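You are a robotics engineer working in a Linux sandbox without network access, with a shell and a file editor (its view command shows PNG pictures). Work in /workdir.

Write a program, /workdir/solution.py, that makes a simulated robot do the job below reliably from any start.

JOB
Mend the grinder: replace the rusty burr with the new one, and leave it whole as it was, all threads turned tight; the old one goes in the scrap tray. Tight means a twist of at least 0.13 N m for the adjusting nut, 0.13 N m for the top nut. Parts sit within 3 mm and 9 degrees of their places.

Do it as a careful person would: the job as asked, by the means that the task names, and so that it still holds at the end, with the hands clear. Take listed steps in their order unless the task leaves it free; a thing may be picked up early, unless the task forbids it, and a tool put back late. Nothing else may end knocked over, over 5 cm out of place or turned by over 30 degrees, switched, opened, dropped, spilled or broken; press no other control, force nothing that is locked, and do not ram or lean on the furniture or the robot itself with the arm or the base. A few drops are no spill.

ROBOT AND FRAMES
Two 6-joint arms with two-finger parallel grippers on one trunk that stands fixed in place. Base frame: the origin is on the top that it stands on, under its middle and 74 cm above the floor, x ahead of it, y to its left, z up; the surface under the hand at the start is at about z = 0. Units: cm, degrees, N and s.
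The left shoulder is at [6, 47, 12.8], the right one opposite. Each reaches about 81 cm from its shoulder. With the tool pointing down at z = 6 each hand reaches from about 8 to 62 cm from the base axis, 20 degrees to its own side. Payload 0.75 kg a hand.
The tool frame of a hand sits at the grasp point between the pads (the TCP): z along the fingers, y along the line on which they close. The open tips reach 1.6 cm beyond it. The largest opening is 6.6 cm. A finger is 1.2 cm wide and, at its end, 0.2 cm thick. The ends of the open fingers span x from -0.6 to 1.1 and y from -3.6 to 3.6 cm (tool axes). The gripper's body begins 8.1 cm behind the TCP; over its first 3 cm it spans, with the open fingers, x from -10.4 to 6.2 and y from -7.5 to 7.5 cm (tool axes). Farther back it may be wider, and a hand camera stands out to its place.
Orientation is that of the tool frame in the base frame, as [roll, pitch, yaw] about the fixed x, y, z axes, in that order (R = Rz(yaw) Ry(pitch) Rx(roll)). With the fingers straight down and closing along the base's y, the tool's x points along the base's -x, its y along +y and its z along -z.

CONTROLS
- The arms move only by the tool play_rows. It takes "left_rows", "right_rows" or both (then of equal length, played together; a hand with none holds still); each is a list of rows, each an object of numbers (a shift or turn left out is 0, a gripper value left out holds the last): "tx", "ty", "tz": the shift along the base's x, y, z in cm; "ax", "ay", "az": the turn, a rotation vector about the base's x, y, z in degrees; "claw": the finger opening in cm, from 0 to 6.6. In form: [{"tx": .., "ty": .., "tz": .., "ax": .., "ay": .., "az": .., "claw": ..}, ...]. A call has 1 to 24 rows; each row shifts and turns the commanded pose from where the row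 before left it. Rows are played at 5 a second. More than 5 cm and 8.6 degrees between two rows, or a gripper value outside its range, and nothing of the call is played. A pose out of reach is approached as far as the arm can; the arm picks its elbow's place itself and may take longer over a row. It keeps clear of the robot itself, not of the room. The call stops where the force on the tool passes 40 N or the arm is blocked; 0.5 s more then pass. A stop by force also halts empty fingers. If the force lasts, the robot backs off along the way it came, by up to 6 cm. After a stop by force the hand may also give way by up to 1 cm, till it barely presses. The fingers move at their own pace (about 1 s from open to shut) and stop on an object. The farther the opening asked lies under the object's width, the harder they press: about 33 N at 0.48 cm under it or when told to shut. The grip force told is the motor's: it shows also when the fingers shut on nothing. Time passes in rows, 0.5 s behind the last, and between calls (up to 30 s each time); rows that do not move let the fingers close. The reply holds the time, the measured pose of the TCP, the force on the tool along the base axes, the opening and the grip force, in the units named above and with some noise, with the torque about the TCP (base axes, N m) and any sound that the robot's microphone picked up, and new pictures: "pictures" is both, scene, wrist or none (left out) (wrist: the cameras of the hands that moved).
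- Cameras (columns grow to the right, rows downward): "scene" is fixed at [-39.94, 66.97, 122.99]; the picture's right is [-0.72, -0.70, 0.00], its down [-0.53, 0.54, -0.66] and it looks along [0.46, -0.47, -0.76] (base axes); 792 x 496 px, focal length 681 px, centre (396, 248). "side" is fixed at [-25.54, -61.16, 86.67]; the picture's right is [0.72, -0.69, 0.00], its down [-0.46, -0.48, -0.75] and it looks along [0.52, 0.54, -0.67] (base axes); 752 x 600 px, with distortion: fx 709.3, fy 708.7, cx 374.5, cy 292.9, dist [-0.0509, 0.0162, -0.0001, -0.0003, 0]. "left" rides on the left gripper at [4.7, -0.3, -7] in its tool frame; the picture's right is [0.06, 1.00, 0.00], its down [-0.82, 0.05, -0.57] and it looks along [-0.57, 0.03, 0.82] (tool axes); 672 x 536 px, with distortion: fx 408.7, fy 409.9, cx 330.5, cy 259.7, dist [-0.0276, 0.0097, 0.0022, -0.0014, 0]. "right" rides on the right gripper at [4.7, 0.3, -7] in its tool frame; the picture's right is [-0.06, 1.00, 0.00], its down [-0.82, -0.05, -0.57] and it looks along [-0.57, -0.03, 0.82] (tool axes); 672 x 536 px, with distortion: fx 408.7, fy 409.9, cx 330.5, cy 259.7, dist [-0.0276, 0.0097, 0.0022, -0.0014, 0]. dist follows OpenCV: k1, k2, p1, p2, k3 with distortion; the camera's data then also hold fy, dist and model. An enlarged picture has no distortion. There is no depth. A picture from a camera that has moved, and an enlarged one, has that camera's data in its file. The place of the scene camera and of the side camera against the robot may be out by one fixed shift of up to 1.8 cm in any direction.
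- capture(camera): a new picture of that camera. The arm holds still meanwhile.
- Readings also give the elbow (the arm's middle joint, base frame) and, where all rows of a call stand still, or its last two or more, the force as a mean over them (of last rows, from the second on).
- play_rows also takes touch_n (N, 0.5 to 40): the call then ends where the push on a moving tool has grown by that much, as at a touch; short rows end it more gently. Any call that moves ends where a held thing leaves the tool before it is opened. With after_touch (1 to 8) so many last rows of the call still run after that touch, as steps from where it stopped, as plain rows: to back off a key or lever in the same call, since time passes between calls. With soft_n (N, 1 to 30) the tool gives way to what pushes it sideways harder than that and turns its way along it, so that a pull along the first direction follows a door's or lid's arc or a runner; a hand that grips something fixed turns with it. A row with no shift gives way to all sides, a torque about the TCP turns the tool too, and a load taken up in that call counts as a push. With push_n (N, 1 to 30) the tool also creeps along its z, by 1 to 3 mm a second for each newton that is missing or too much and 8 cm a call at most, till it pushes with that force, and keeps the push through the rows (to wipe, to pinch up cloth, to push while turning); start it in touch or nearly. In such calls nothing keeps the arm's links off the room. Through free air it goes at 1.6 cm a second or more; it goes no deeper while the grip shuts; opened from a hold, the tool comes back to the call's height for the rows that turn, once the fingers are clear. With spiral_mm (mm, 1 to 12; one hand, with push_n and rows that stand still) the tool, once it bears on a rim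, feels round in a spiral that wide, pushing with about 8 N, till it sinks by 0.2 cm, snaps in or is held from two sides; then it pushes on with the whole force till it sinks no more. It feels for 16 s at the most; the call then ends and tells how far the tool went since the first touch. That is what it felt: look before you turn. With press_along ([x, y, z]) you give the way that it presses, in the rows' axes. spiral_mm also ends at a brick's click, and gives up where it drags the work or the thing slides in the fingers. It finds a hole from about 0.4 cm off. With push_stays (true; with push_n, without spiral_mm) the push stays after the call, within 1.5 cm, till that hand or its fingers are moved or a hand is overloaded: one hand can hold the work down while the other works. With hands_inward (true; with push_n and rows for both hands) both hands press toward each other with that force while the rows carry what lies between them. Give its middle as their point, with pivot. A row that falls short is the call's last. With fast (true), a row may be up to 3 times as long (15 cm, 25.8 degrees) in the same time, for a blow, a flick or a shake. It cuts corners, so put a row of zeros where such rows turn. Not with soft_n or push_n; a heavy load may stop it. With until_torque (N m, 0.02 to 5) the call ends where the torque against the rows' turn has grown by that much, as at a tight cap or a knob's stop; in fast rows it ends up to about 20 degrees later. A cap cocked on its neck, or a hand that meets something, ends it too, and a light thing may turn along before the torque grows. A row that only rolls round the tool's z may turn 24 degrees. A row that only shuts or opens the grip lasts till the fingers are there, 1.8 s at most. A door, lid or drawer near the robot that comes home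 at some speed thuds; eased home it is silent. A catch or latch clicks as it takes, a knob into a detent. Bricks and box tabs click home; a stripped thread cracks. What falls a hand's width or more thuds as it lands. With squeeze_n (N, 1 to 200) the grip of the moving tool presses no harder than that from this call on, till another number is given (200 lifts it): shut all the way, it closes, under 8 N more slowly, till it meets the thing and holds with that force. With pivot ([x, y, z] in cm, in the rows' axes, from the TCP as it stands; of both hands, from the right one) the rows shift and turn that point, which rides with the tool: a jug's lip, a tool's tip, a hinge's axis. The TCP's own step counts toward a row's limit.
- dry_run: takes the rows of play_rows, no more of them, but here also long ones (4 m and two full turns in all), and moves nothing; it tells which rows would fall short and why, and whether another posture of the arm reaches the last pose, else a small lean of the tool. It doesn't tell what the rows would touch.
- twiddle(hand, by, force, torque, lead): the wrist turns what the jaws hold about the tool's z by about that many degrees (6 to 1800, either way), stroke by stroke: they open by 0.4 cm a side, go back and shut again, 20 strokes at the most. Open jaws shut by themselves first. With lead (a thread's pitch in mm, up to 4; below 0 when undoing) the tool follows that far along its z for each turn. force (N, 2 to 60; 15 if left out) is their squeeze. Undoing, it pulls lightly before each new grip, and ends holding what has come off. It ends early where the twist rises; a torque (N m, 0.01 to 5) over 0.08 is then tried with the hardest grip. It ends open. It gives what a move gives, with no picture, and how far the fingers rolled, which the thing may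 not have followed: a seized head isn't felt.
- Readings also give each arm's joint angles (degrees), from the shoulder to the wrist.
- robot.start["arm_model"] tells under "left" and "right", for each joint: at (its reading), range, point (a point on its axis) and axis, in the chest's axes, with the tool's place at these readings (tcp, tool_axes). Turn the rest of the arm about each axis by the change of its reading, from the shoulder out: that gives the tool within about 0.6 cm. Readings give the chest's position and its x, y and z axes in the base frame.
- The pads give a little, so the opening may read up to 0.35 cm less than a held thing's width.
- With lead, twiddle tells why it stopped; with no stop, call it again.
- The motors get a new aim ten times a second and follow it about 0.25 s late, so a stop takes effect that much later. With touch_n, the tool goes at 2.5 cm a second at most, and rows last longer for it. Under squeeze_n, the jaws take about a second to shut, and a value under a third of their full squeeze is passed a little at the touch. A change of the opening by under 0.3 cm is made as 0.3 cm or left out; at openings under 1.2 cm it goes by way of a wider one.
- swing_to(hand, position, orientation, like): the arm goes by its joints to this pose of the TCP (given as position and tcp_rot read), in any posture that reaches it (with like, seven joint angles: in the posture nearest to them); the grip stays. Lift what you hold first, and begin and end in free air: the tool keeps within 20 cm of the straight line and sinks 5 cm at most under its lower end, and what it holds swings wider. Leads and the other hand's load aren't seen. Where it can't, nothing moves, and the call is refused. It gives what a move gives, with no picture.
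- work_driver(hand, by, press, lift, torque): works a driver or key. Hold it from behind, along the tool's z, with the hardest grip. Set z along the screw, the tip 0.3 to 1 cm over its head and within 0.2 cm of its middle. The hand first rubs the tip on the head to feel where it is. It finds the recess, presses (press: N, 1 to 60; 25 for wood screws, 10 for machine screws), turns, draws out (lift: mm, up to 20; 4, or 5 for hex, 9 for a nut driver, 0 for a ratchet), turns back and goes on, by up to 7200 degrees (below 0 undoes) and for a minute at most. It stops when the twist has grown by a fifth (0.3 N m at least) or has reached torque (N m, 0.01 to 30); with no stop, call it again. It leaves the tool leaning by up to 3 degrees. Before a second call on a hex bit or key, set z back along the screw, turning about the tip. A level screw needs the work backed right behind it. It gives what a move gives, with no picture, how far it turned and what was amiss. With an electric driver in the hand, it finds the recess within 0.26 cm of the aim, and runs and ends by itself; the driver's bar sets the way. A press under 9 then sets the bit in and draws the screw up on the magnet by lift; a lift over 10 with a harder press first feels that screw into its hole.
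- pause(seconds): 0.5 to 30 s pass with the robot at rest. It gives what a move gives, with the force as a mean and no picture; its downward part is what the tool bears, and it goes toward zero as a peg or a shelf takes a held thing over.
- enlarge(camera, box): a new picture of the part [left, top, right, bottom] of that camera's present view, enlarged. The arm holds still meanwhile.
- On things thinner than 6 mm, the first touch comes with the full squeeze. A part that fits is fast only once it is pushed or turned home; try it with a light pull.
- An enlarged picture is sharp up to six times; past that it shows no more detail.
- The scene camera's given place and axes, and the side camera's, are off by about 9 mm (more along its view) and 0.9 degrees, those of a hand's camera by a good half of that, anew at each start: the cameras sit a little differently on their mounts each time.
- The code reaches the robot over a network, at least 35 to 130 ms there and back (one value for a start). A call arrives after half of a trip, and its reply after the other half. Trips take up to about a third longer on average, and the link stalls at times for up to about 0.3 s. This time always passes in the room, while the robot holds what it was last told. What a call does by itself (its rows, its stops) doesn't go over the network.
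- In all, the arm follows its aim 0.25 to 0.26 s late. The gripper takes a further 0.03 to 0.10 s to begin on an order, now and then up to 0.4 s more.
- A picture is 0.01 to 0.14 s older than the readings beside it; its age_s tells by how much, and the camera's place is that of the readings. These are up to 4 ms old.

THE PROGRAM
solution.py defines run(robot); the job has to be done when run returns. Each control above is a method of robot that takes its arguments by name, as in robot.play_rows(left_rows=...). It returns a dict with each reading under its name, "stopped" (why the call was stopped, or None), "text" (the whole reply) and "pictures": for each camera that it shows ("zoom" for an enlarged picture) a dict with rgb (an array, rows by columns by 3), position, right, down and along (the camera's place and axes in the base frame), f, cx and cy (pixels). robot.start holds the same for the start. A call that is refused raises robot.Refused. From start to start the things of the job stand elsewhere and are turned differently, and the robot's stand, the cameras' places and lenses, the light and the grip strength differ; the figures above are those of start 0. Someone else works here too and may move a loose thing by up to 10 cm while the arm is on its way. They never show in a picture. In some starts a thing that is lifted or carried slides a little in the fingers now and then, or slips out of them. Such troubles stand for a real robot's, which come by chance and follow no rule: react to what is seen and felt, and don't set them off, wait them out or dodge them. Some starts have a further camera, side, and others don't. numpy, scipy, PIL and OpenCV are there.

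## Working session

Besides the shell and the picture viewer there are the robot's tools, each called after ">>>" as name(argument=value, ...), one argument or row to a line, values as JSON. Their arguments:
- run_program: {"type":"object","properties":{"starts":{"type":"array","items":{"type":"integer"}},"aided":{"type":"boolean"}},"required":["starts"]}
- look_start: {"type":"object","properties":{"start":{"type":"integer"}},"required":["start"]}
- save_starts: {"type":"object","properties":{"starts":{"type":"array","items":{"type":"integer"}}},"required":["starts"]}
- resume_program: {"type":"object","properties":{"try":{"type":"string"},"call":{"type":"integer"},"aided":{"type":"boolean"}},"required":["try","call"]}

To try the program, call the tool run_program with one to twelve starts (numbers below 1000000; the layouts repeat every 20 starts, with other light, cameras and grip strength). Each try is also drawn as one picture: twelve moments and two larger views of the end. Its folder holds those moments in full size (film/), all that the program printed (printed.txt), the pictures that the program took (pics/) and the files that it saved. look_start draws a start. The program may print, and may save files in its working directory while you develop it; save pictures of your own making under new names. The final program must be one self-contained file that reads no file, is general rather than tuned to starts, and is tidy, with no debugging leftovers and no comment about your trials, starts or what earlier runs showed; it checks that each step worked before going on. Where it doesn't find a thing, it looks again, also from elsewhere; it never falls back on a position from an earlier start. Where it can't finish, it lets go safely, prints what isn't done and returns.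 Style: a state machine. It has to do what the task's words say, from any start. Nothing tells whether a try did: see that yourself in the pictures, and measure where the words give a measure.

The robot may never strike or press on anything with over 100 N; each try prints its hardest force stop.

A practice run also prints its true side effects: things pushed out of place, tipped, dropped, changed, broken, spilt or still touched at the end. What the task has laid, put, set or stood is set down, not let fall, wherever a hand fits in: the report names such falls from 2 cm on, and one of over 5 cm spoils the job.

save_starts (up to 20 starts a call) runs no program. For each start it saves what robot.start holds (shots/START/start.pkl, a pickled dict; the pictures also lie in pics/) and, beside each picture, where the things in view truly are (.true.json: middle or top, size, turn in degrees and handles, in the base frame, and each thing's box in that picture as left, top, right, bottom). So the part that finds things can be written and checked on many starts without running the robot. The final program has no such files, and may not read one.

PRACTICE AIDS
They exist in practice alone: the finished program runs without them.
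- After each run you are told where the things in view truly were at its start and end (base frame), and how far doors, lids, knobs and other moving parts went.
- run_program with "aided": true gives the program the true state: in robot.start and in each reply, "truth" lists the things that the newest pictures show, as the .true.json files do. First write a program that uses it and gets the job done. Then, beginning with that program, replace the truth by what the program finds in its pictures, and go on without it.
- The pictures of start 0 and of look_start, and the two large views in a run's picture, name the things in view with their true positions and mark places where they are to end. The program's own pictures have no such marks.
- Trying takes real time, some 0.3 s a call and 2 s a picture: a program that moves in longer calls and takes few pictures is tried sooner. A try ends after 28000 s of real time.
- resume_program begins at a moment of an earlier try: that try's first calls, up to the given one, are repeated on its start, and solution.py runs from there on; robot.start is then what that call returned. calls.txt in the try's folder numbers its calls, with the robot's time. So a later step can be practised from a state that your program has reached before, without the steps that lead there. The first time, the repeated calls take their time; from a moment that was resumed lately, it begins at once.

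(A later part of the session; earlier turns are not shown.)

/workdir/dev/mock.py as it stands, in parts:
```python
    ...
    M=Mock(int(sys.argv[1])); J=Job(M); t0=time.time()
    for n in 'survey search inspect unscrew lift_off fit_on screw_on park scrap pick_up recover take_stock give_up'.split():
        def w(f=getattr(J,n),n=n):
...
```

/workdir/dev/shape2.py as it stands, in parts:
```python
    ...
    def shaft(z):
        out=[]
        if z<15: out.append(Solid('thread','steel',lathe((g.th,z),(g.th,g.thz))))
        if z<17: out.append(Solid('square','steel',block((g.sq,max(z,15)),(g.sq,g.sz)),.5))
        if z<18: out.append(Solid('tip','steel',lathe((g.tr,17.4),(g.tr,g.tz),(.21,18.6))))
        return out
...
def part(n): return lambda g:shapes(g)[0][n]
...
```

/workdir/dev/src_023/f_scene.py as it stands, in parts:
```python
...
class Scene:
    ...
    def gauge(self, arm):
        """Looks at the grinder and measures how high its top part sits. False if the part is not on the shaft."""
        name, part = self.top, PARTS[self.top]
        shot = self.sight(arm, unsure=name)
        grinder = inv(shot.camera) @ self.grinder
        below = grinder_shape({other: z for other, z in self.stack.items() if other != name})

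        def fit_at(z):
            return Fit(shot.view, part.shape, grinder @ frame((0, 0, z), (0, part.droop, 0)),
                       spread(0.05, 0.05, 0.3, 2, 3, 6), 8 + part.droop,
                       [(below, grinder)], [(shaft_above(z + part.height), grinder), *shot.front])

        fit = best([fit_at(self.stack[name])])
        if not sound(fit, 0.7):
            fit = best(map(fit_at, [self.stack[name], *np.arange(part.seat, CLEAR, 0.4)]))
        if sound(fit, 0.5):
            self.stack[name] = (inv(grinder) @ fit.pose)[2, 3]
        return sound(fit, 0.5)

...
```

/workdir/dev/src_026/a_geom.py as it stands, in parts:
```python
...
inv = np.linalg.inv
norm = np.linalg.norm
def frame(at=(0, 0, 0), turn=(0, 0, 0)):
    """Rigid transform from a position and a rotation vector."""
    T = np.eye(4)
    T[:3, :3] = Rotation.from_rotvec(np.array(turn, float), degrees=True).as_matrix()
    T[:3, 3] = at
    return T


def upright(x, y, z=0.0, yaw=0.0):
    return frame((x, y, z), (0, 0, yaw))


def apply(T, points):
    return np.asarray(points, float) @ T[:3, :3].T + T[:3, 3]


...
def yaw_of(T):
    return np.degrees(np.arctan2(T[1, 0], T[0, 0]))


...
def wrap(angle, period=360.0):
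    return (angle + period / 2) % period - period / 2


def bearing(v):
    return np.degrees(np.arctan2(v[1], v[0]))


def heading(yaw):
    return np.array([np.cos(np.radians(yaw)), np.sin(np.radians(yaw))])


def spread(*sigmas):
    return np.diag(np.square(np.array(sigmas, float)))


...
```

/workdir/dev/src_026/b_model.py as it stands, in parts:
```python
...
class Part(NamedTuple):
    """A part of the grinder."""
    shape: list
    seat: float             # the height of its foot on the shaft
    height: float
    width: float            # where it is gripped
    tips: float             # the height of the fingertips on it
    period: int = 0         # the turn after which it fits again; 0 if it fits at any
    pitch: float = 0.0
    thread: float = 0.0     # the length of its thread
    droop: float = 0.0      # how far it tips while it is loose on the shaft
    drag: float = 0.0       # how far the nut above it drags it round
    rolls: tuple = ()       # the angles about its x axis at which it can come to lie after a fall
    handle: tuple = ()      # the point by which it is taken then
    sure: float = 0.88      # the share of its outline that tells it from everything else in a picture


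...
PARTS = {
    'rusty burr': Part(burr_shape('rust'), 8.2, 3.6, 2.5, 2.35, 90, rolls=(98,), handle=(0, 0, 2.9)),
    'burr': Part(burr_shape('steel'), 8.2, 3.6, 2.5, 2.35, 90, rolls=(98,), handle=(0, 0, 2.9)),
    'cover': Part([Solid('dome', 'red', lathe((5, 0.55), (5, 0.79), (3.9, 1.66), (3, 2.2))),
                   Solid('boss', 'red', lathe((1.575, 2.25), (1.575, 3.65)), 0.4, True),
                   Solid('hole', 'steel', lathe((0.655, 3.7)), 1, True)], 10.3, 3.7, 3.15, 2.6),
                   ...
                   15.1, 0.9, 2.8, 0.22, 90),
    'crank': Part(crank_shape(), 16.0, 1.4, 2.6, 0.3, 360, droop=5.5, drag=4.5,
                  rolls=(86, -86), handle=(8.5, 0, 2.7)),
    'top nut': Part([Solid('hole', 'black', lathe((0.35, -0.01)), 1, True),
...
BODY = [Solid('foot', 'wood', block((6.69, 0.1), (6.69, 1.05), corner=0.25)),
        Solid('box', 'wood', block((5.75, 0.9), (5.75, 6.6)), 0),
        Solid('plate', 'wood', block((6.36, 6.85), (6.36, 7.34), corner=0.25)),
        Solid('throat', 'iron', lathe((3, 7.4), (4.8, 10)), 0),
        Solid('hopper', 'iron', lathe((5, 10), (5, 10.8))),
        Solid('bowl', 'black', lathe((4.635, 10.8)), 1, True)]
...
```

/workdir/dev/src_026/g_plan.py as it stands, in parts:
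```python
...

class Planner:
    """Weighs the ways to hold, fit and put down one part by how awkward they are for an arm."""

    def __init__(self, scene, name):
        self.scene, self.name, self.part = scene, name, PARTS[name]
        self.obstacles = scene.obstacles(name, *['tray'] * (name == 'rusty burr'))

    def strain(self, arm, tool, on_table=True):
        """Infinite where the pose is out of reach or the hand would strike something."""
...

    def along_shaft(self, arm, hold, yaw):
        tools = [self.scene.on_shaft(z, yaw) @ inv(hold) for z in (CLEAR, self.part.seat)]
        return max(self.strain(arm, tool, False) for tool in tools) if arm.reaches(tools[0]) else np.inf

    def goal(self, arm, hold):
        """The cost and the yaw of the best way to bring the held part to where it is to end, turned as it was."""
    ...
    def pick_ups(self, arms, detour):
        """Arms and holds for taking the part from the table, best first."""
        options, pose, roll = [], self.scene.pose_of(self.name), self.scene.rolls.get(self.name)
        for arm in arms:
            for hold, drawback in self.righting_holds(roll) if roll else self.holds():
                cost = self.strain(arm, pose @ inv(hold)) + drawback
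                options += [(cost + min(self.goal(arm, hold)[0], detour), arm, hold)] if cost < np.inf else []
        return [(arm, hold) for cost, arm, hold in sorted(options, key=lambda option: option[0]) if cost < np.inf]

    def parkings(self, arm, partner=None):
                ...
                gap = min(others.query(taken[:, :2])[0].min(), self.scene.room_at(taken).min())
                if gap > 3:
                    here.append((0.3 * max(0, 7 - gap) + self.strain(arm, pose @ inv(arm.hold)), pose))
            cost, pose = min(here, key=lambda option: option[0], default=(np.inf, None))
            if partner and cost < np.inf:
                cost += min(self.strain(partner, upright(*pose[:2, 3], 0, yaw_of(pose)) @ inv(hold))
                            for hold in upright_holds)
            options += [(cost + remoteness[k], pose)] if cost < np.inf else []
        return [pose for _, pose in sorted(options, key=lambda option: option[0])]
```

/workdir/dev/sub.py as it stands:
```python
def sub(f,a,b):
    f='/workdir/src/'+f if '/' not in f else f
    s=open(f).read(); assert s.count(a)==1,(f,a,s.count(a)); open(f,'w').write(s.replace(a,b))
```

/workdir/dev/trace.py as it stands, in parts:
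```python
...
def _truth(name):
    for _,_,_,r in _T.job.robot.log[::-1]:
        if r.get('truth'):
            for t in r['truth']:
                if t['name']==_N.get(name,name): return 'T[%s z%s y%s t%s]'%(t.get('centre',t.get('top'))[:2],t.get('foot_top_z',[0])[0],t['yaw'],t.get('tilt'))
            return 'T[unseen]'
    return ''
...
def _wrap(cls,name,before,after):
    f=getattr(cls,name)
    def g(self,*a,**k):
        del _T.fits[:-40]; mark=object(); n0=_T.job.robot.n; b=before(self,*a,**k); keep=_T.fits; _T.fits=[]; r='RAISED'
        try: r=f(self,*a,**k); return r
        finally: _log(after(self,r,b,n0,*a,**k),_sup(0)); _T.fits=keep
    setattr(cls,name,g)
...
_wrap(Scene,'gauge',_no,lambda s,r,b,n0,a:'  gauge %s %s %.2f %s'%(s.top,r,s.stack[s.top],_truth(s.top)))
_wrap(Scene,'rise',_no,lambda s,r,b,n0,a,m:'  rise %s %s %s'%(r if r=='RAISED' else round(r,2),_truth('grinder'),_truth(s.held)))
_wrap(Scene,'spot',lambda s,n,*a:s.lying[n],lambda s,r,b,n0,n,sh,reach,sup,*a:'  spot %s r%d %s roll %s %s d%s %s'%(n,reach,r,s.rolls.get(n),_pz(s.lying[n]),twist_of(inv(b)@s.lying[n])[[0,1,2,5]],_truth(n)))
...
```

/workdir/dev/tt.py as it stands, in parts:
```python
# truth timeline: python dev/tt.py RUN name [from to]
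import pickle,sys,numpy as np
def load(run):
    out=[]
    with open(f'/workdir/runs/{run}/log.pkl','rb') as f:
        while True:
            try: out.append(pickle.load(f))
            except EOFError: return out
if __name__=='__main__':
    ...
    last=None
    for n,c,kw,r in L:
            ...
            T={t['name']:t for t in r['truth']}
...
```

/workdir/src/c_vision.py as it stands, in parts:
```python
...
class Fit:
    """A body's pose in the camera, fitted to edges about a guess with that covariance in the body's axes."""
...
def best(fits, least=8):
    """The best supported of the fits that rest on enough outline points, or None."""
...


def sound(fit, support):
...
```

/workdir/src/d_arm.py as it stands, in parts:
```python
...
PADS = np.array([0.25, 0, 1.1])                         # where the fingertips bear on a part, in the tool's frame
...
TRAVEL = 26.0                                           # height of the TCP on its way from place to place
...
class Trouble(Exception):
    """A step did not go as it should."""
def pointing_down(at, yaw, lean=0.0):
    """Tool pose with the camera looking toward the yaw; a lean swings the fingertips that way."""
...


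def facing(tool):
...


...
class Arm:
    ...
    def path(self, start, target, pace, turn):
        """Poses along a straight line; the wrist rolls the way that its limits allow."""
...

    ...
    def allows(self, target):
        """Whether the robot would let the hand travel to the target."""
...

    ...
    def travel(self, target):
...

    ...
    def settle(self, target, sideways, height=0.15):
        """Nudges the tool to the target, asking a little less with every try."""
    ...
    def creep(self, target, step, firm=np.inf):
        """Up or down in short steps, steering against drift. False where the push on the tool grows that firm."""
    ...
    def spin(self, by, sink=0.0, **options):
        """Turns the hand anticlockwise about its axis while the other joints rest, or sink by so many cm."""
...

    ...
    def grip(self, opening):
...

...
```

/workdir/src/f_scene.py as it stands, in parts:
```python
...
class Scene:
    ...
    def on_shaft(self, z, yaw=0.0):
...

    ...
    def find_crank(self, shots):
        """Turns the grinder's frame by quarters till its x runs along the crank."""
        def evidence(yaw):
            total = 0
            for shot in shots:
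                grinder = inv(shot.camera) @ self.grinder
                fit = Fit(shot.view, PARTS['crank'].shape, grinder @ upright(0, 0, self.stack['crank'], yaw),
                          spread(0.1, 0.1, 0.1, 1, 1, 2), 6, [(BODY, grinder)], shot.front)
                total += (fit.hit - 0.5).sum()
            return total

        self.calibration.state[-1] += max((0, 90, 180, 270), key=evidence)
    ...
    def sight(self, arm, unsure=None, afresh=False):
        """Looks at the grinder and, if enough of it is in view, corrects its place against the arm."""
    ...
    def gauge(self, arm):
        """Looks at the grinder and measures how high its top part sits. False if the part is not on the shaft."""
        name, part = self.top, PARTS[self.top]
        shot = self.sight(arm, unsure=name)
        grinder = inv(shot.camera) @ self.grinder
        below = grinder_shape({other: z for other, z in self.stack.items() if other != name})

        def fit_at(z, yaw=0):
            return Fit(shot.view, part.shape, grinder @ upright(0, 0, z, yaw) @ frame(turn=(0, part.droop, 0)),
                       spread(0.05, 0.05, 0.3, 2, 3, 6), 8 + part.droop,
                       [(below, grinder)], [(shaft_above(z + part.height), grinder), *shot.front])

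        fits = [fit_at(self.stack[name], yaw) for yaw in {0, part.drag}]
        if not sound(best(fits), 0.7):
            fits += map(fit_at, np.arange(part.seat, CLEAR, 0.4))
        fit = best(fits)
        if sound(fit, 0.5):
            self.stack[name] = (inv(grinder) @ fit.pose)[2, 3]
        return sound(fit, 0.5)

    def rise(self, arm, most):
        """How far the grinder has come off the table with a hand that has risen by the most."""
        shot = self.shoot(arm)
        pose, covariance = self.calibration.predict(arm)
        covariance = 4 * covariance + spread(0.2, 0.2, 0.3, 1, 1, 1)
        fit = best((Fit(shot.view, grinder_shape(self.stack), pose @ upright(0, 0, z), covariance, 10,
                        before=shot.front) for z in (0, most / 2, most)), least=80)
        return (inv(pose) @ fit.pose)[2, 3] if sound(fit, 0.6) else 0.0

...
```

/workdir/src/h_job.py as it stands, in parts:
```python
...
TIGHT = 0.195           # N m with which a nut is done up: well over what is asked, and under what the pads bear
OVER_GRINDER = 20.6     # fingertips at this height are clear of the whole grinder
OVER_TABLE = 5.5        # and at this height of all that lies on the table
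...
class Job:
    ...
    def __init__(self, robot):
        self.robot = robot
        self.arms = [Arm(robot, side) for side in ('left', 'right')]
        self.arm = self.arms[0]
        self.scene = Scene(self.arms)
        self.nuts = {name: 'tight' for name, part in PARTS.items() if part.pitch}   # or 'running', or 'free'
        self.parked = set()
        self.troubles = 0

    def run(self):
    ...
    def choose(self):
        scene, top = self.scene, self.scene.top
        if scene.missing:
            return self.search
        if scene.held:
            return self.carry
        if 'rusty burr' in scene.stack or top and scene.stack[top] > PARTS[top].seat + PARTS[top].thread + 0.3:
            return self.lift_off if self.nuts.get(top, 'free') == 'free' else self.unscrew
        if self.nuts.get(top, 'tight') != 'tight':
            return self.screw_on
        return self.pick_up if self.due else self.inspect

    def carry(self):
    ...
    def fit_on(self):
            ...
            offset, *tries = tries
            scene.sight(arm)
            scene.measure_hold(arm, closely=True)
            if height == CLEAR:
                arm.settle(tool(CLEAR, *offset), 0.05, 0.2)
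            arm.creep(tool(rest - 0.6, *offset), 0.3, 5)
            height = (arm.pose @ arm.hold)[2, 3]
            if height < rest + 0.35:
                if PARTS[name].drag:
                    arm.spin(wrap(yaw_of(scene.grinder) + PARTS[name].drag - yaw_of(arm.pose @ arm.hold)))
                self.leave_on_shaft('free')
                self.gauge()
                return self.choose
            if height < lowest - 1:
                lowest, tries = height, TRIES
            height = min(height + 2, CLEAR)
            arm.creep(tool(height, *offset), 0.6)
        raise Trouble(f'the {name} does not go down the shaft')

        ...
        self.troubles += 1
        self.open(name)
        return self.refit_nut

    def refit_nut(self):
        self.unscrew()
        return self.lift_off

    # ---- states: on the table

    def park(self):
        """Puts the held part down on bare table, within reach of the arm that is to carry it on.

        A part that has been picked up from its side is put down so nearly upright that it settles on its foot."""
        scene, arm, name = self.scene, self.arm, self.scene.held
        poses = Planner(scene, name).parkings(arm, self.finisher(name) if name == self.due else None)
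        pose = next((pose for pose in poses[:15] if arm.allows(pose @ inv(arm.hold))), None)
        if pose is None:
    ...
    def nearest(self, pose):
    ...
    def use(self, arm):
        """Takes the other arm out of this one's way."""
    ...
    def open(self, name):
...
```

```bash
cd /workdir && cat > dev/t35.py <<'E'
import sys,glob,os; sys.path.insert(0,'dev')
from tt import load
w=lambda a,p=360:(a+p/2)%p-p/2
for d in sorted(glob.glob('runs/%s_*'%sys.argv[1])):
    run=os.path.basename(d); n0=max(int(l.split()[0]) for l in open(d+'/log.txt') if '== pick_up top nut' in l or '== fit_on top nut' in l)
    s=[]
    for n,c,kw,r in load(run):
        T={t['name']:t for t in r.get('truth') or []}
        if (n>=n0 or n==0) and c in('capture','start') and all(k in T for k in('grinder crank','grinder','top nut')):
            g=T['grinder']['yaw']; k=T['grinder crank']
            x='%.1f:%d/%d/%s'%(T['top nut']['foot_top_z'][0],w(k['yaw']-g),k['tilt'],'%d'%w(T['locking collar']['yaw']-g,90) if 'locking collar' in T else '?')
            if not s or s[-1]!=x: s.append(x)
    print(run[-3:],*s)
E
python dev/t35.py 026; python - <<'E'
import sys; sys.path.insert(0,'/workdir/dev')
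from tt import load
for t in load('026_start215')[0][3]['truth']: print({k:v for k,v in t.items() if k not in('boxes','box')})
E
```

```text
202 17.4:0/0/0 2.7:0/5/0 20.6:0/5/0 19.2:0/5/0 19.1:0/5/0 18.0:0/5/-1 17.9:0/6/-1 17.8:0/6/0 17.7:0/6/0 17.6:0/5/0 17.6:-1/3/-1 17.5:-3/1/-1 17.4:-6/0/-3
203 17.4:0/0/0 3.0:0/5/1 21.0:0/5/1 19.2:0/5/1 18.0:0/5/0 17.9:0/6/0 17.8:0/6/0 17.7:0/6/0 17.6:0/5/0 17.6:-2/3/0 17.5:-2/1/1 17.4:-5/0/-2
205 17.4:0/0/0 2.8:0/5/0 21.2:0/5/0 19.1:0/5/0 18.0:0/5/0 17.9:0/5/0 17.8:0/5/0 17.7:0/5/0 17.6:0/5/0 17.6:-1/3/0 17.5:-3/1/-1 17.4:-5/0/-3
206 17.4:0/0/0 2.4:0/5/1 20.8:0/5/1 19.2:0/5/1 18.0:0/5/1 17.9:0/6/1 17.8:0/6/1 17.7:0/6/1 17.6:0/5/1 17.6:-1/3/1 17.5:-3/1/0 17.4:-5/0/-2
210 17.4:0/0/0 2.9:0/5/0 20.9:0/5/0 20.8:0/5/0 19.2:0/5/0 18.0:0/6/0 17.9:0/6/0 17.8:0/6/0 17.7:0/6/0 17.6:0/5/0 17.5:-2/3/-1 17.4:-4/1/-1 17.4:-6/0/-2
211 17.4:0/0/0 2.8:0/5/-1 20.8:0/5/-1 19.2:0/5/-1 18.0:0/6/-1 17.9:0/6/-1 17.8:0/6/-1 17.7:0/6/-1 17.6:0/5/-1 17.6:-1/3/-2 17.5:-2/1/-2 17.4:-5/0/-4
212 17.4:0/0/0 3.0:0/5/0 21.1:0/5/0 19.1:0/5/0 18.0:0/5/0 17.9:0/5/0 17.8:0/5/0 17.7:0/6/0 17.6:0/5/0 17.5:-2/3/-1 17.5:-3/1/-1 17.4:-6/0/-3
215 17.4:0/0/0 2.8:0/5/2 21.0:0/5/2 18.9:0/5/2 18.8:0/5/2 18.0:0/5/2 17.9:0/6/2 17.8:0/6/2 17.7:0/6/2 17.6:0/5/2 17.6:-2/3/1 17.5:-3/1/1 17.4:-6/0/-1
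216 17.4:0/0/0 3.0:0/5/1 20.9:0/5/1 19.2:0/5/1 18.0:0/5/1 17.9:0/6/1 17.8:0/6/1 17.7:0/6/1 17.6:0/5/-1 17.5:-2/3/-1 17.5:-3/1/-2 17.4:-6/0/-4
217 17.4:0/0/0 2.8:0/5/-1 21.2:0/5/-1 19.2:0/5/-1 18.0:0/5/-1 17.9:0/6/-1 17.8:0/6/-1 17.7:0/6/-1 17.6:0/5/-1 17.6:-1/3/-1 17.5:-3/2/-1 17.4:-5/0/-3
218 17.4:0/0/0 3.0:0/5/1 20.9:0/5/1 19.2:0/5/1 18.0:0/6/1 17.9:0/6/1 17.8:0/6/1 17.7:0/6/1 17.6:0/5/1 17.6:-2/3/0 17.5:-3/1/0 17.4:-6/0/-2
219 17.4:0/0/0 2.9:0/5/-2 20.8:0/5/-2 20.7:0/5/-2 19.1:0/5/-2 18.0:0/6/-2 17.9:0/6/-2 17.8:0/6/-2 17.7:0/6/-2 17.6:0/5/-2 17.6:-1/3/-2 17.5:-2/1/-2 17.4:-5/0/-4 17.4:-6/0/-5
{'name': 'grinder', 'centre': [29.6, 12.0, 9.3], 'size': [13.6, 14.2, 18.6], 'yaw': -141.0, 'tilt': 0, 'foot_top_z': [0.0, 18.6]}
{'name': 'burr', 'centre': [22.2, -15.7, 1.8], 'size': [3.5, 3.5, 3.6], 'yaw': 41.0, 'tilt': 0, 'foot_top_z': [0.0, 3.6]}
{'name': 'hopper cover', 'centre': [29.8, 11.7, 12.2], 'size': [10.0, 10.0, 3.7], 'yaw': -141.0, 'tilt': 0, 'foot_top_z': [10.3, 14.0]}
{'name': 'locking collar', 'centre': [29.8, 11.7, 15.5], 'size': [2.8, 2.8, 0.9], 'yaw': -141.0, 'tilt': 0, 'foot_top_z': [15.1, 16.0]}
{'name': 'grinder crank', 'centre': [26.5, 9.1, 17.9], 'size': [11.1, 2.6, 3.9], 'yaw': -141.0, 'tilt': 0, 'foot_top_z': [16.0, 19.9]}
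{'name': 'adjusting nut', 'centre': [29.8, 11.7, 14.6], 'size': [4.2, 4.2, 1.1], 'yaw': -141.0, 'tilt': 0, 'foot_top_z': [14.0, 15.1]}
{'name': 'top nut', 'centre': [29.8, 11.7, 18.4], 'size': [2.5, 2.5, 2.0], 'yaw': -141.0, 'tilt': 0, 'foot_top_z': [17.4, 19.4]}
{'name': 'boxmill scrap', 'top': [36.0, -12.2, 0.4], 'size': [10.4, 10.4], 'yaw': 112.0}
{'name': 'leaflet', 'centre': [61.8, 20.2, 13.3], 'size': [42.0, 19.3, 26.5], 'yaw': -86.0, 'tilt': 0, 'foot_top_z': [0.0, 26.5]}
```

```bash
cd /workdir && python - <<'E'
import sys; sys.path.insert(0,'dev')
from sub import sub
sub('b_model.py','''    drag: float = 0.0       # how far the nut above it drags it round
''','')
sub('b_model.py','''360, droop=5.5, drag=4.5,
                  rolls=(86, -86), handle=(8.5, 0, 2.7)),''','''360, droop=5.5, rolls=(86, -86), handle=(8.5, 0, 2.7)),''')
sub('f_scene.py','''        def fit_at(z, yaw=0):
            return Fit(shot.view, part.shape, grinder @ upright(0, 0, z, yaw) @ frame(turn=(0, part.droop, 0)),''','''        def fit_at(z):
            return Fit(shot.view, part.shape, grinder @ frame((0, 0, z), (0, part.droop, 0)),''')
sub('f_scene.py','''[fit_at(self.stack[name], yaw) for yaw in {0, part.drag}]''','''[fit_at(self.stack[name])]''')
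sub('f_scene.py','''        def evidence(yaw):
            total = 0
            for shot in shots:
                grinder = inv(shot.camera) @ self.grinder
                fit = Fit(shot.view, PARTS['crank'].shape, grinder @ upright(0, 0, self.stack['crank'], yaw),
                          spread(0.1, 0.1, 0.1, 1, 1, 2), 6, [(BODY, grinder)], shot.front)
                total += (fit.hit - 0.5).sum()
            return total
''','''        def evidence(yaw):
            return sum((self.fit_crank(shot, yaw).hit - 0.5).sum() for shot in shots)
''')
sub('f_scene.py','''    def rise(self, arm, most):''','''    def fit_crank(self, shot, yaw):
        grinder = inv(shot.camera) @ self.grinder
        return Fit(shot.view, PARTS['crank'].shape, grinder @ upright(0, 0, PARTS['crank'].seat, yaw),
                   spread(0.1, 0.1, 0.1, 1, 1, 2), 6, [(BODY, grinder)], shot.front)

    def crank_turn(self, arm):
        """Looks how far the crank of the whole grinder is turned on its shaft."""
        shot = self.sight(arm, afresh=True)
        fit = best(self.fit_crank(shot, yaw) for yaw in range(-6, 7))
        if not sound(fit, 0.4):
            raise Trouble('the crank is not to be made out')
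        return yaw_of(inv(self.grinder) @ shot.camera @ fit.pose)

    def rise(self, arm, most):''')
sub('h_job.py','''                if PARTS[name].drag:
                    arm.spin(wrap(yaw_of(scene.grinder) + PARTS[name].drag - yaw_of(arm.pose @ arm.hold)))
''','')
sub('h_job.py','''        self.parked = set()
''','''        self.parked = set()
        self.crank_checks = 3
''')
sub('h_job.py','''        return self.pick_up if self.due else self.inspect
''','''        if self.due:
            return self.pick_up
        return self.straighten if self.crank_checks else self.inspect
''')
sub('h_job.py','''    # ---- states: on the table
''','''    def straighten(self):
        """Where the top nut has dragged the crank round by its play, narrows the fingers on the knob's right place."""
        scene, crank = self.scene, PARTS['crank']
        self.crank_checks -= 1

        def tool(rise=0.0):
            return scene.on_shaft(crank.seat + rise, CRANK_LEAD) @ inv(hold)

        for arm, hold in Planner(scene, 'crank').knob_holds(self.arms):
            yaw = facing(tool())
            vantage = pointing_down((*(apply(scene.grinder, crank.handle)[:2] - 4 * heading(yaw) -
                                       4 * heading(yaw_of(scene.grinder))), TRAVEL), yaw)
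            if self.use(arm).allows(vantage) and arm.allows(tool()):
                break
        else:
            return self.choose
        arm.grip(6)
        arm.travel(vantage)
        if abs(scene.crank_turn(arm)) < 2.5:
            self.crank_checks = 0
            return self.choose
        arm.travel(tool(2.5))
        if not arm.creep(tool(0.3), 0.8, 8):
            raise Trouble('the fingers do not get round the knob')
        arm.settle(tool(), 0.08)
        self.nuts['top nut'] = 'running'
        for opening in (4, 3.3, crank.width + 0.1, 6):
            arm.grip(opening)
        return self.choose

    # ---- states: on the table
''')
sub('h_job.py','''OVER_GRINDER = 20.6 ''','''CRANK_LEAD = 2.0        # how far the crank is set back, against the way that the top nut drags it
OVER_GRINDER = 20.6 ''')
sub('g_plan.py','''    def along_shaft(self''','''    def knob_holds(self, arms):
        """Arms and holds with a finger on either side of the fitted crank's knob, best first."""
        holds = [inv(pointing_down(self.part.handle, face, lean) @ frame(-PADS))
                 for face in (0, 180, 25, -25, 155, -155) for lean in (0, 8, -8, 16, -16)]
        pose = self.scene.on_shaft(self.part.seat)
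        return ranked((self.strain(arm, pose @ inv(hold), False) + 5 * abs(hold[1, 0]), (arm, hold))
                      for arm in arms for hold in holds)

    def along_shaft(self''')
sub('g_plan.py','''class Planner:''','''def ranked(options):
    """Of (cost, choice) pairs, the choices that can be made, best first."""
    return [choice for cost, choice in sorted(options, key=lambda option: option[0]) if cost < np.inf]


class Planner:''')
sub('g_plan.py','''                options += [(cost + min(self.goal(arm, hold)[0], detour), arm, hold)] if cost < np.inf else []
        return [(arm, hold) for cost, arm, hold in sorted(options, key=lambda option: option[0]) if cost < np.inf]
''','''                options += [(cost + min(self.goal(arm, hold)[0], detour), (arm, hold))] if cost < np.inf else []
        return ranked(options)
''')
sub('g_plan.py','''        return [pose for _, pose in sorted(options, key=lambda option: option[0])]
''','''        return ranked(options)
''')
E
cat dev/e_drop.py | head -40; cat dev/allmock.sh dev/ms.sh; cat dev/t20.py; wc -l dev/mock.py; python - <<'E'
import json,glob,re
for k in range(20):
    f=glob.glob(f'/workdir/shots/{k}/**/*scene*.true.json',recursive=True)
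    if not f: continue
    T=json.load(open(f[0])); T=T if isinstance(T,list) else T.get('things',T)
    g=[t for t in T if t['name']=='top nut'][0]; print(k,g['centre'][:2],g['yaw'],end='; ')
E
```

```text
# ---- dev experiment: lay parts on their sides and practise standing them up
class DropJob(Job):
    def __init__(s,robot):
        super().__init__(robot); s.rng=np.random.default_rng(int(abs(robot.start['left_position'][0])*1000+abs(robot.start['right_position'][1])*100))
        s.ex='burr'; s.stage=0; s.result=[]
    @property
    def due(s): return s.ex
    def next(s,how):
        s.result.append((s.ex,how)); _log('##',how,s.ex,_truth(s.ex))
        s.ex={'burr':'top nut','top nut':'crank','crank':None}[s.ex]; s.stage=0; s.troubles=0
        return s.choose
    def finish(s): print(s.result)
    def choose(s):
        sc=s.scene
        if s.ex is None: return s.finish
        if s.troubles>8:
            if sc.held: print(s.result,'stuck'); return None
            sc.forget(s.ex); return s.next('FAILED')
        if sc.missing or sc.held or s.ex in sc.stack: return super().choose()
        return s.pick_up
    def carry(s):
        sc=s.scene; name=sc.held; arm=s.use(next(a for a in s.arms if a.hold is not None))
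        if arm.pose[2,3]<20: arm.glide(raised(arm.pose,TRAVEL-arm.pose[2,3]))
        if s.stage>=2:
            if crosswise(arm.hold): return s.park
            s.park(); return s.next('OK')
        pl=Planner(sc,name); spots=lattice(MIDDLE,40,2); tree=cKDTree(sc.obstacles()[:,:2])
        spots=spots[(np.minimum(tree.query(spots)[0],sc.room_at(spots))>(11 if name=='crank' else 7))&(spots[:,0]>8)&(norm(spots-arm.shoulder[:2],axis=1)<48)]
        for k in range(400):
            at=spots[s.rng.integers(len(spots))]
            if crosswise(arm.hold):
                lean=min(np.arange(-30,43),key=lambda l:abs((pointing_down((0,0,0),0,l)@arm.hold)[2,2]))
                R=pointing_down((0,0,0),s.rng.uniform(0,360),lean)
            else: R=arm.posed((*at,0),np.r_[68*heading(-90+s.rng.uniform(-30,30)),s.rng.choice([-90,90]) if name=='crank' else 0]); R[:3,3]=0
            pose=grounded(PARTS[name].shape,shifted(R@arm.hold,(*at,0))); T=pose@inv(arm.hold)
            T=raised(T,.3 if crosswise(arm.hold) else max(.5,(9.5 if name=='crank' else 6.5)-T[2,3]))
            b=arm.balls(T,5); low=b[b[:,2]-b[:,3]<22]
            if arm.spare(T)>3 and abs(arm.attitude(T)[2])<160 and (tree.query(low[:,:2])[0]-low[:,3]).min()>1 and sc.room_at(low).min()>3 and arm.allows(T): break
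        else: s.stage+=1; _log('## no spot'); return s.choose
        arm.travel(raised(T,3)); arm.glide(T,1); name,pose=sc.let_go(arm); sc.lose(name,pose); s.stage+=1; s.troubles=0
cd /workdir; mkdir -p v/mock
for s in "$@"; do echo $s; done | xargs -P2 -I{} sh -c 'timeout 900 python dev/mock.py {} > v/mock/{}.txt 2>&1'
cd /workdir; for s in "$@"; do echo "$s: $(grep -h "^park\|^pick_up.* burr\|^scrap" v/mock/$s.txt | sed -E 's/^(..)[a-z_]* +(.)[a-z]* +(...)[a-z ]*t=.*\[ *(-?[0-9]+)[.0-9]* +(-?[0-9]+).*tilt (.*)/\1\2:\3(\4,\5)\6/' | head -12 | tr '\n' ' ')"; grep -h "Trouble\|!!\|Error\|Not done" v/mock/$s.txt | head -3 | cut -c1-100; grep -c END v/mock/$s.txt | grep 0; done
# run the built solution.py on the mock
import sys; n=int(sys.argv[1])
exec(open('/workdir/dev/mock.py').read().split("if __name__")[0])
os.makedirs('/tmp/mk',exist_ok=True); os.chdir('/tmp/mk'); os.system('rm -f log.pkl')
ns={}; exec(open('/workdir/solution.py').read(),ns); ns['run'](Mock(n))
119 dev/mock.py
0 [16.2, 7.6] -92.0; 1 [29.7, 10.7] -43.0; 2 [30.9, 10.2] -103.0; 3 [27.5, 11.1] -105.0; 4 [21.3, 10.9] -152.0; 5 [21.9, 11.5] -104.0; 6 [26.3, 5.4] -78.0; 7 [16.7, 0.9] -131.0; 8 [34.5, -3.6] -94.0; 9 [19.1, 16.4] -135.0; 10 [31.0, 4.9] -107.0; 11 [24.9, 8.0] -119.0; 12 [17.1, 12.6] -73.0; 13 [14.0, -11.7] -82.0; 14 [21.9, 15.2] -53.0; 15 [29.8, 11.7] -141.0; 16 [17.6, 4.7] -145.0; 17 [20.0, 13.2] -50.0; 18 [30.8, 5.3] -104.0; 19 [17.3, 4.6] -104.0; 
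```

```bash
cd /workdir && python - <<'E'
import sys; sys.path.insert(0,'dev')
from sub import sub
sub('h_job.py','''            vantage = pointing_down((*(apply(scene.grinder, crank.handle)[:2] - 4 * heading(yaw) -
                                       4 * heading(yaw_of(scene.grinder))), TRAVEL), yaw)
''','''            vantage = pointing_down(apply(scene.grinder, (4, 0, TRAVEL)) - (*(5 * heading(yaw)), 0), yaw)
''')
sub('/workdir/dev/trace.py',"screw_on park scrap","screw_on straighten park scrap")
sub('/workdir/dev/trace.py',"_wrap(Scene,'rise'","_wrap(Scene,'crank_turn',_no,lambda s,r,b,n0,a:'  crank_turn %s %s nut %s grinder %s'%(r if r=='RAISED' else round(r,1),_truth('crank'),_truth('top nut'),_truth('grinder')))\n_wrap(Scene,'rise'")
E
cat dev/mock.py | sed -n 1,119p | cut -c1-260
```

```text
"""cheap offline stand-in for the robot: python dev/mock.py START"""
import sys,glob,json,pickle,time,os
os.environ['OMP_NUM_THREADS']=os.environ['OPENBLAS_NUM_THREADS']='1'
exec('\n'.join(open(f).read() for f in sorted(glob.glob('/workdir/src/*.py'))))
cv2.setNumThreads(1); np.set_printoptions(precision=2,suppress=True,linewidth=200)
DROPS=eval(os.environ.get('DROPS','{}'))
class Mock:
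    class Refused(Exception): pass
    def __init__(s,n):
        s.start=pickle.load(open(f'/workdir/shots/{n}/start.pkl','rb')); s.rng=np.random.default_rng(n); T={}
        for f in glob.glob(f'/workdir/shots/{n}/pics/*.true.json'): T.update({t['name']:t for t in json.load(open(f))['things']})
        s.G=upright(*T['top nut']['centre'][:2],0,T['grinder']['yaw'])
        s.P={k:s.G@upright(0,0,PARTS[k].seat) for k in ['rusty burr',*UPPER_PARTS]}
        s.P['burr']=upright(*T['burr']['centre'][:2],0,T['burr']['yaw']); s.P['tray']=upright(*T['boxmill scrap']['top'][:2],0,T['boxmill scrap']['yaw'])
        l=T.get('leaflet',dict(centre=[55,25],yaw=-90)); s.L=upright(*l['centre'][:2],0,l['yaw'])
        s.leaf=Solid('leaf','white',apply(s.L,[(x,y,z) for x in(-21,21) for y,z in((-9.6,0),(9.6,0),(2,26.5))])); PAINT['white']=(200,200,195)
        s.leafpts=apply(s.L,[(x,-9.6+11.6*t,26.5*t) for x in np.linspace(-21,21,22) for t in np.linspace(0,1,14)])
        s.A={k:Arm(s,k) for k in('left','right')}; s.t=0; s.calls=0; s.pics=0; s.held=None; s.tw=0; s.warned=set(); s.wind={}
        for a in s.A.values():
            a.offsets=s.rng.normal(0,[.8,1,1.3,2,1.7,2.5]); a.nominal=a.mount; a.mount=a.mount@frame(s.rng.normal(0,.3,3),s.rng.normal(0,.3,3)); a.cmd=a.forward(a.aim); a.f=0; a.gf=0
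    def axis(s,k): return norm((s.P[k]-s.G)[:2,3])<1
    def floor(s,k):
        p=inv(s.G)@s.P[k]; e=norm(p[:2,3]); part=PARTS[k]
        if e<1: return part.seat+part.thread if e<.12 and (not part.period or abs(wrap(yaw_of(p),90))<6) or p[2,3]<part.seat+part.thread+.5 else part.seat+part.thread+1.2
        return TRAY_FLOOR*(norm((s.P[k]-s.P['tray'])[:2,3])<5)
    def warn(s,k,t):
        if k not in s.warned: s.warned.add(k); print('   !!',k,t,'t=%.0f'%s.t)
    def reply(s,**x):
        r=dict(time=s.t,stopped=None,text='',pictures={}); s.calls+=1
        for k,a in s.A.items():
            T=a.forward(a.q); r.update({k+'_position':T[:3,3].tolist(),k+'_tcp_rot':Rotation.from_matrix(T[:3,:3]).as_euler('xyz',degrees=True).tolist(),k+'_joint angles':np.insert(a.q,2,0).tolist(),
              k+'_wrist_force':[0,0,a.f],k+'_moment':[0,0,s.tw],k+'_opening':a.opening,k+'_grip_force':a.gf})
        return {**r,**x}
    def step(s,a,w):
        a.cmd=a.cmd.copy(); a.cmd[:3,:3]=frame(turn=[w.get(k,0) for k in('ax','ay','az')])[:3,:3]@a.cmd[:3,:3]; a.cmd[:3,3]+=[w.get(k,0) for k in('tx','ty','tz')]
        a.aim=a.solve(a.cmd,a.aim)
        return norm(twist_of(inv(a.cmd)@a.forward(a.aim)))<.05 and np.all((a.aim>a.limits[:,0])&(a.aim<a.limits[:,1]))
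    def play_rows(s,left_rows=None,right_rows=None,**o):
        a=s.A['left' if left_rows else 'right']; rows=left_rows or right_rows; assert len(rows)<=24; s.t+=.5+.2*len(rows); s.tw=0
        for w in rows:
            if not s.step(a,w): return s.reply(text='out of reach')
            before=a.pose; a.q=np.clip(a.q,a.aim-BAND,a.aim+BAND); a.f=0
            if 'claw' in w:
                s.t+=1; a.opening=w['claw']; a.gf=0
                if s.held and s.held[0] is a:
                    k=s.held[1]; s.held=None
                    if s.P[k][2,2]<.99:
                        t=np.degrees(np.arccos(s.P[k][2,2])); r=0 if t<45 else abs(PARTS[k].rolls[0]); print('   tipped',k,round(t),'tool tilt',round(tilt_of(a.pose)))
                        s.P[k]=upright(*s.P[k][:2,3],0,yaw_of(s.P[k]))@rolled(k,r)
                    elif k not in s.wind:
                        z=s.floor(k); d=s.P[k][2,3]-z; s.P[k]=upright(*s.P[k][:2,3],z,yaw_of(s.P[k]))
                        if d>.3: print('   !! fall',k,d)
                    if s.axis(k): s.P[k][:2,3]=s.G[:2,3]
                if w['claw']==0:
                    a.gf=33; p=apply(a.pose,(.25,0,1.55))
                    for k,part in PARTS.items():
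                        d=apply(inv(s.P[k]),p)
                        if norm(apply(a.pose,PADS)-apply(s.P[k],part.handle))<.4 if s.P[k][2,2]<.5 else norm(d[:2])<.8 and part.tips-.35<d[2]<part.tips+.5:
                            a.opening=part.width-.1; s.held=(a,k,inv(a.pose)@s.P[k])
                            if part.pitch and s.axis(k) and s.P[k][2,3]<part.seat+part.thread-.001: s.wind.setdefault(k,(s.P[k][2,3]-part.seat)/part.pitch*360)
            if s.held and s.held[0] is a:
                k=s.held[1]; part=PARTS[k]; turn=wrap(facing(a.pose)-facing(before))
                if part.pitch and s.axis(k) and turn<-2 and s.P[k][2,3]<part.seat+part.thread+.05: s.wind.setdefault(k,part.thread/part.pitch*360)
                if k in s.wind:
                    s.wind[k]+=turn; s.tw=.04-.01*min(s.wind[k],0); s.P[k]=s.G@upright(0,0,part.seat+np.clip(s.wind[k]/360*part.pitch,0,part.thread))
                    if s.wind[k]>part.thread/part.pitch*360: del s.wind[k]; s.held=(a,k,inv(a.pose)@s.P[k])
                else:
                    P=a.pose@s.held[2]; s.P[k]=np.c_[P[:,:3],np.r_[P[:2,3],s.P[k][2:,3]]]; z=s.floor(k); d=z-P[2,3]
                    if P[2,2]<.99: d=(grounded(part.shape,P)-P)[2,3]
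                    if k in DROPS and a.pose[2,3]>24 and not s.axis(k):
                        while True:
                            xy=s.G[:2,3]+s.rng.normal(0,14,2)
                            if xy[0]>0 and norm(xy-s.G[:2,3])>18 and norm(xy)>14 and xy[0]<38 and all(norm(xy-p[:2,3])>13 for p in s.P.values()): break
                        s.P[k]=upright(*xy,0,s.rng.uniform(0,360))@rolled(k,DROPS.pop(k)); s.held=None; a.opening=0; print('   dropped',k,xy)
                        return s.reply(stopped='left the tool')
                    if d>0 and turn<8: a.f=50*d; a.q=a.solve(raised(a.pose,d),a.q+a.offsets)-a.offsets
                    s.P[k]=a.pose@s.held[2]
            B=a.balls(a.pose,a.opening); gap=(norm(B[:,None,:3]-s.leafpts,axis=2).min(1)-B[:,3]).min()
            if s.held and s.held[0] is a: gap=min(gap,cKDTree(s.leafpts).query(np.concatenate([x.points for x in placed(PARTS[s.held[1]].shape,s.P[s.held[1]])]))[0].min())
            if gap<1.5: s.warn('leaflet %d'%gap,a.pose[:3,3])
            C=[b.balls(b.pose,b.opening) for b in s.A.values() if b is not a][0]; gap=(norm(B[:,None,:3]-C[:,:3],axis=2)-B[:,3:]-C[:,3]).min()
            if gap<2: s.warn('arms %d'%gap,a.pose[:3,3])
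        return s.reply()
    def dry_run(s,left_rows=None,right_rows=None):
        a=copy(s.A['left' if left_rows else 'right']); ok=all(s.step(a,w) for w in left_rows or right_rows)
        return dict(text='ok' if ok else 'would fall short')
    def swing_to(s,hand,**k): a=s.A[hand]; a.aim=a.q.copy(); a.cmd=a.forward(a.q); return s.reply()
    def capture(s,camera,box=None):
        a=s.A[camera]; k=1 if box is None else 672/(box[2]-box[0]); o=np.array(box[:2] if box else(0,0)); s.pics+=1
        f=a.lens.f*k; c=(a.lens.centre+.5-o)*k; C=inv(a.camera); im=np.zeros((536,672,3),np.uint8); im[:]=PAINT['table']
        st={n:s.P[n][2,3] for n in sorted(PARTS,key=lambda n:s.P[n][2,3]) if s.axis(n)}; top=max([0]+[z+PARTS[n].height for n,z in st.items() if z<18.5])
        g=placed(BODY+shaft_above(0),s.G); cur=[]
        for n,z in st.items(): g+=placed(PARTS[n].shape,s.P[n])+(placed(shaft_above(z+PARTS[n].height),s.G) if n!='top nut' else [])
        bodies=[[s.leaf],placed(TRAY,s.P['tray'])]+[sorted(placed(PARTS[n].shape,s.P[n]),key=lambda x:x.points[:,2].max().round(3)) for n in PARTS if n not in st and s.P[n][2,3]<3]+[TRUNK[:2],g]
        bodies+=[placed(PARTS[n].shape,s.P[n]) for n in PARTS if n not in st and s.P[n][2,3]>=3]+[placed(fingers(a.opening),a.pose)]
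        for b in bodies:
            for x in b:
                p=apply(C,x.points)
                if p[:,2].max()<.5: continue
                u=cv2.convexHull((f*p[:,:2]/np.maximum(p[:,2:],.3)+c-.5).clip(-2e4,2e4).astype(np.float32))[:,0]
                sh=dict(face=1.35,hole=.55,boss=1.3,plate=1.2,box=.8).get(x.name,1)
                cv2.fillConvexPoly(im,np.round(u*16).astype(np.int32),[min(255,v*sh) for v in PAINT[x.paint]],cv2.LINE_8,4)
        im=cv2.GaussianBlur(im,(0,0),.8); R=a.forward(a.q)@a.nominal; s.last=im
        return s.reply(pictures={'zoom' if box else camera:dict(rgb=im,f=f,cx=c[0],cy=c[1],position=R[:3,3],right=R[:3,0],down=R[:3,1],along=R[:3,2])})
    def pause(s,seconds): s.t+=seconds; return s.reply()
    enlarge=capture
    def errors(s,k): return s.P[k]
if __name__=='__main__':
    M=Mock(int(sys.argv[1])); J=Job(M); t0=time.time()
    for n in 'survey search inspect unscrew lift_off fit_on screw_on park scrap pick_up recover take_stock give_up'.split():
        def w(f=getattr(J,n),n=n):
            t=time.process_time(); h=J.scene.held
            try: return f()
            except Trouble: cv2.imwrite(f'/workdir/v/mock{sys.argv[1]}_{J.troubles}.png',M.last[:,:,::-1]); raise
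            finally:
                k=h or J.scene.held or J.scene.top
                print('%-9s %-5s %-13s t=%4.0f cpu=%4.1f'%(n,J.arm.side,k,M.t,time.process_time()-t),M.P[k][:3,3] if k else '','roll %.0f tilt %.0f'%(J.arm.roll,tilt_of(J.arm.pose)),flush=True)
        setattr(J,n,w)
    J.run(); print('END calls',M.calls,'pics',M.pics,'sim %.0f'%M.t,'real %.0f'%(time.time()-t0),'troubles',J.troubles,{k:round(v) for k,v in M.wind.items()})
```

```bash
cd /workdir && python - <<'E'
import sys; sys.path.insert(0,'dev')
from sub import sub
m='/workdir/dev/mock.py'
sub(m,"""                if w['claw']==0:
""","""                if s.wind.get('top nut',1)<0 and 'drag' not in s.warned: s.warned.add('drag'); s.P['crank']=s.G@upright(0,0,16,-5.5)
                p=apply(inv(s.G)@a.pose,PADS)
                if 2<w['claw']<3 and norm(p-(8.5,0,18.7))<1.5: s.P['crank']=s.G@upright(0,0,16,bearing(p)); print('   knob',p)
                if w['claw']==0:
""")
sub(m,"screw_on park scrap","screw_on straighten park scrap")
E
time bash dev/allmock.sh 0 9 3 18 7 8; bash dev/ms.sh 0 9 3 18 7 8; grep -h "straighten\|knob\|END" v/mock/{0,9,3,18,7,8}.txt | cut -c1-130
```

```text
0: pal:top(2,17)1 pal:cra(10,23)0 pal:col(2,25)0 pal:adj(16,31)0 pal:cov(28,-5)0 pal:rus(28,3)0 pir:rus(28,3)0 scr:rus(14,-13)0 pil:bur(11,-3)0 
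9: pal:top(2,13)0 pal:cra(22,33)0 pal:col(4,23)0 pal:adj(12,29)0 pal:cov(16,-4)0 pal:rus(26,1)0 pir:rus(26,1)0 scr:rus(24,-20)0 pil:bur(30,-7)8 
3: pal:top(12,13)0 pal:cra(30,25)0 pal:col(2,13)0 pal:adj(14,23)0 pal:cov(22,31)0 pal:rus(14,-0)0 pir:rus(14,-0)0 scr:rus(30,-9)0 pil:bur(12,-10)0 
18: pal:top(18,15)1 pal:cra(28,21)0 pal:col(8,13)0 pal:adj(34,32)0 pal:cov(15,30)0 pal:rus(14,-0)0 pir:rus(14,-0)0 scr:rus(23,-13)0 pil:bur(9,-9)0 
7: pal:top(22,17)0 pal:cra(5,13)0 pal:col(28,27)0 pal:adj(12,19)0 pal:cov(1,23)0 pal:rus(33,-2)0 pir:rus(33,-2)0 scr:rus(30,-19)0 pir:bur(17,-19)0 
8: par:top(14,-13)0 par:cra(34,-32)0 par:col(4,-14)0 par:adj(20,-26)0 par:cov(52,-16)4 scr:rus(34,-19)4 pir:bur(24,-15)4 
   knob [ 8.54  0.27 18.85]
straighten right top nut       t=1092 cpu= 0.4 [16.2  7.6 17.4] roll 12 tilt 0
straighten right top nut       t=1134 cpu= 0.4 [16.2  7.6 17.4] roll 12 tilt 0
END calls 1153 pics 169 sim 1141 real 59 troubles 0 {'adjusting nut': -17, 'top nut': -18}
   knob [ 8.52  0.28 18.83]
straighten left  top nut       t=1076 cpu= 0.3 [19.1 16.4 17.4] roll -53 tilt 0
straighten left  top nut       t=1110 cpu= 0.3 [19.1 16.4 17.4] roll -67 tilt 0
END calls 1152 pics 169 sim 1123 real 56 troubles 0 {'adjusting nut': -17, 'top nut': -21}
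   knob [ 8.47  0.27 18.76]
straighten left  top nut       t=1071 cpu= 0.3 [27.5 11.1 17.4] roll -36 tilt 0
straighten left  top nut       t=1104 cpu= 0.3 [27.5 11.1 17.4] roll -44 tilt 0
END calls 1148 pics 169 sim 1116 real 61 troubles 0 {'adjusting nut': -17, 'top nut': -21}
   knob [ 8.55  0.3  18.85]
straighten right top nut       t=1086 cpu= 0.4 [30.8  5.3 17.4] roll 14 tilt 0
straighten right top nut       t=1127 cpu= 0.4 [30.8  5.3 17.4] roll 14 tilt 0
END calls 1155 pics 169 sim 1133 real 71 troubles 0 {'adjusting nut': -17, 'top nut': -21}
   knob [ 8.52  0.29 18.82]
straighten right top nut       t=1091 cpu= 0.4 [16.7  0.9 17.4] roll -32 tilt 0
straighten right top nut       t=1130 cpu= 0.4 [16.7  0.9 17.4] roll -33 tilt 0
END calls 1152 pics 169 sim 1137 real 51 troubles 0 {'adjusting nut': -17, 'top nut': -21}
   knob [ 8.55  0.3  18.8 ]
straighten right top nut       t=1039 cpu= 0.3 [34.5 -3.6 17.4] roll 40 tilt 0
straighten right top nut       t=1069 cpu= 0.3 [34.5 -3.6 17.4] roll 41 tilt 0
END calls 1112 pics 164 sim 1074 real 42 troubles 0 {'adjusting nut': -17, 'top nut': -21}
real	2m53.772s
user	5m37.456s
sys	0m2.439s
```

```bash
cd /workdir && python - <<'E'
import sys; sys.path.insert(0,'dev')
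from sub import sub
sub('g_plan.py','''    def knob_holds(self, arms):''','''    def knob_holds(self, favoured):''')
sub('g_plan.py','''        return ranked((self.strain(arm, pose @ inv(hold), False) + 5 * abs(hold[1, 0]), (arm, hold))
                      for arm in arms for hold in holds)''','''        return ranked((self.strain(arm, pose @ inv(hold), False) + 5 * abs(hold[1, 0]) + 2 * (arm is not favoured),
                       (arm, hold)) for arm in self.scene.arms for hold in holds)''')
sub('h_job.py','''knob_holds(self.arms)''','''knob_holds(self.nearest(scene.grinder))''')
E
bash dev/build.sh rec trace && timeout 400 python dev/t20.py 7 && grep "straighten\|crank_turn" /tmp/mk/log.txt; rm -rf dev/src_027; cp -r src dev/src_027; du -sh runs; df -h /workdir | tail -1
```

```text
   knob [ 8.55  0.3  18.81]
The grinder is whole with its new burr, both nuts are tight, and the rusty burr is in the tray.
1119 1066 == straighten top nut
1126 1076   crank_turn -5.4  nut  grinder  0.64/100
1135 1087 -- straighten left  grinder [ 16.74   0.87 229.15]  
1163 1112 == straighten top nut
1169 1117   crank_turn 1.5  nut  grinder  0.64/97
1169 1117 -- straighten left  grinder [ 16.76   0.85 229.16]  
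1.7G	runs
/dev/vda        252G  3.2G   79G   4% /
```

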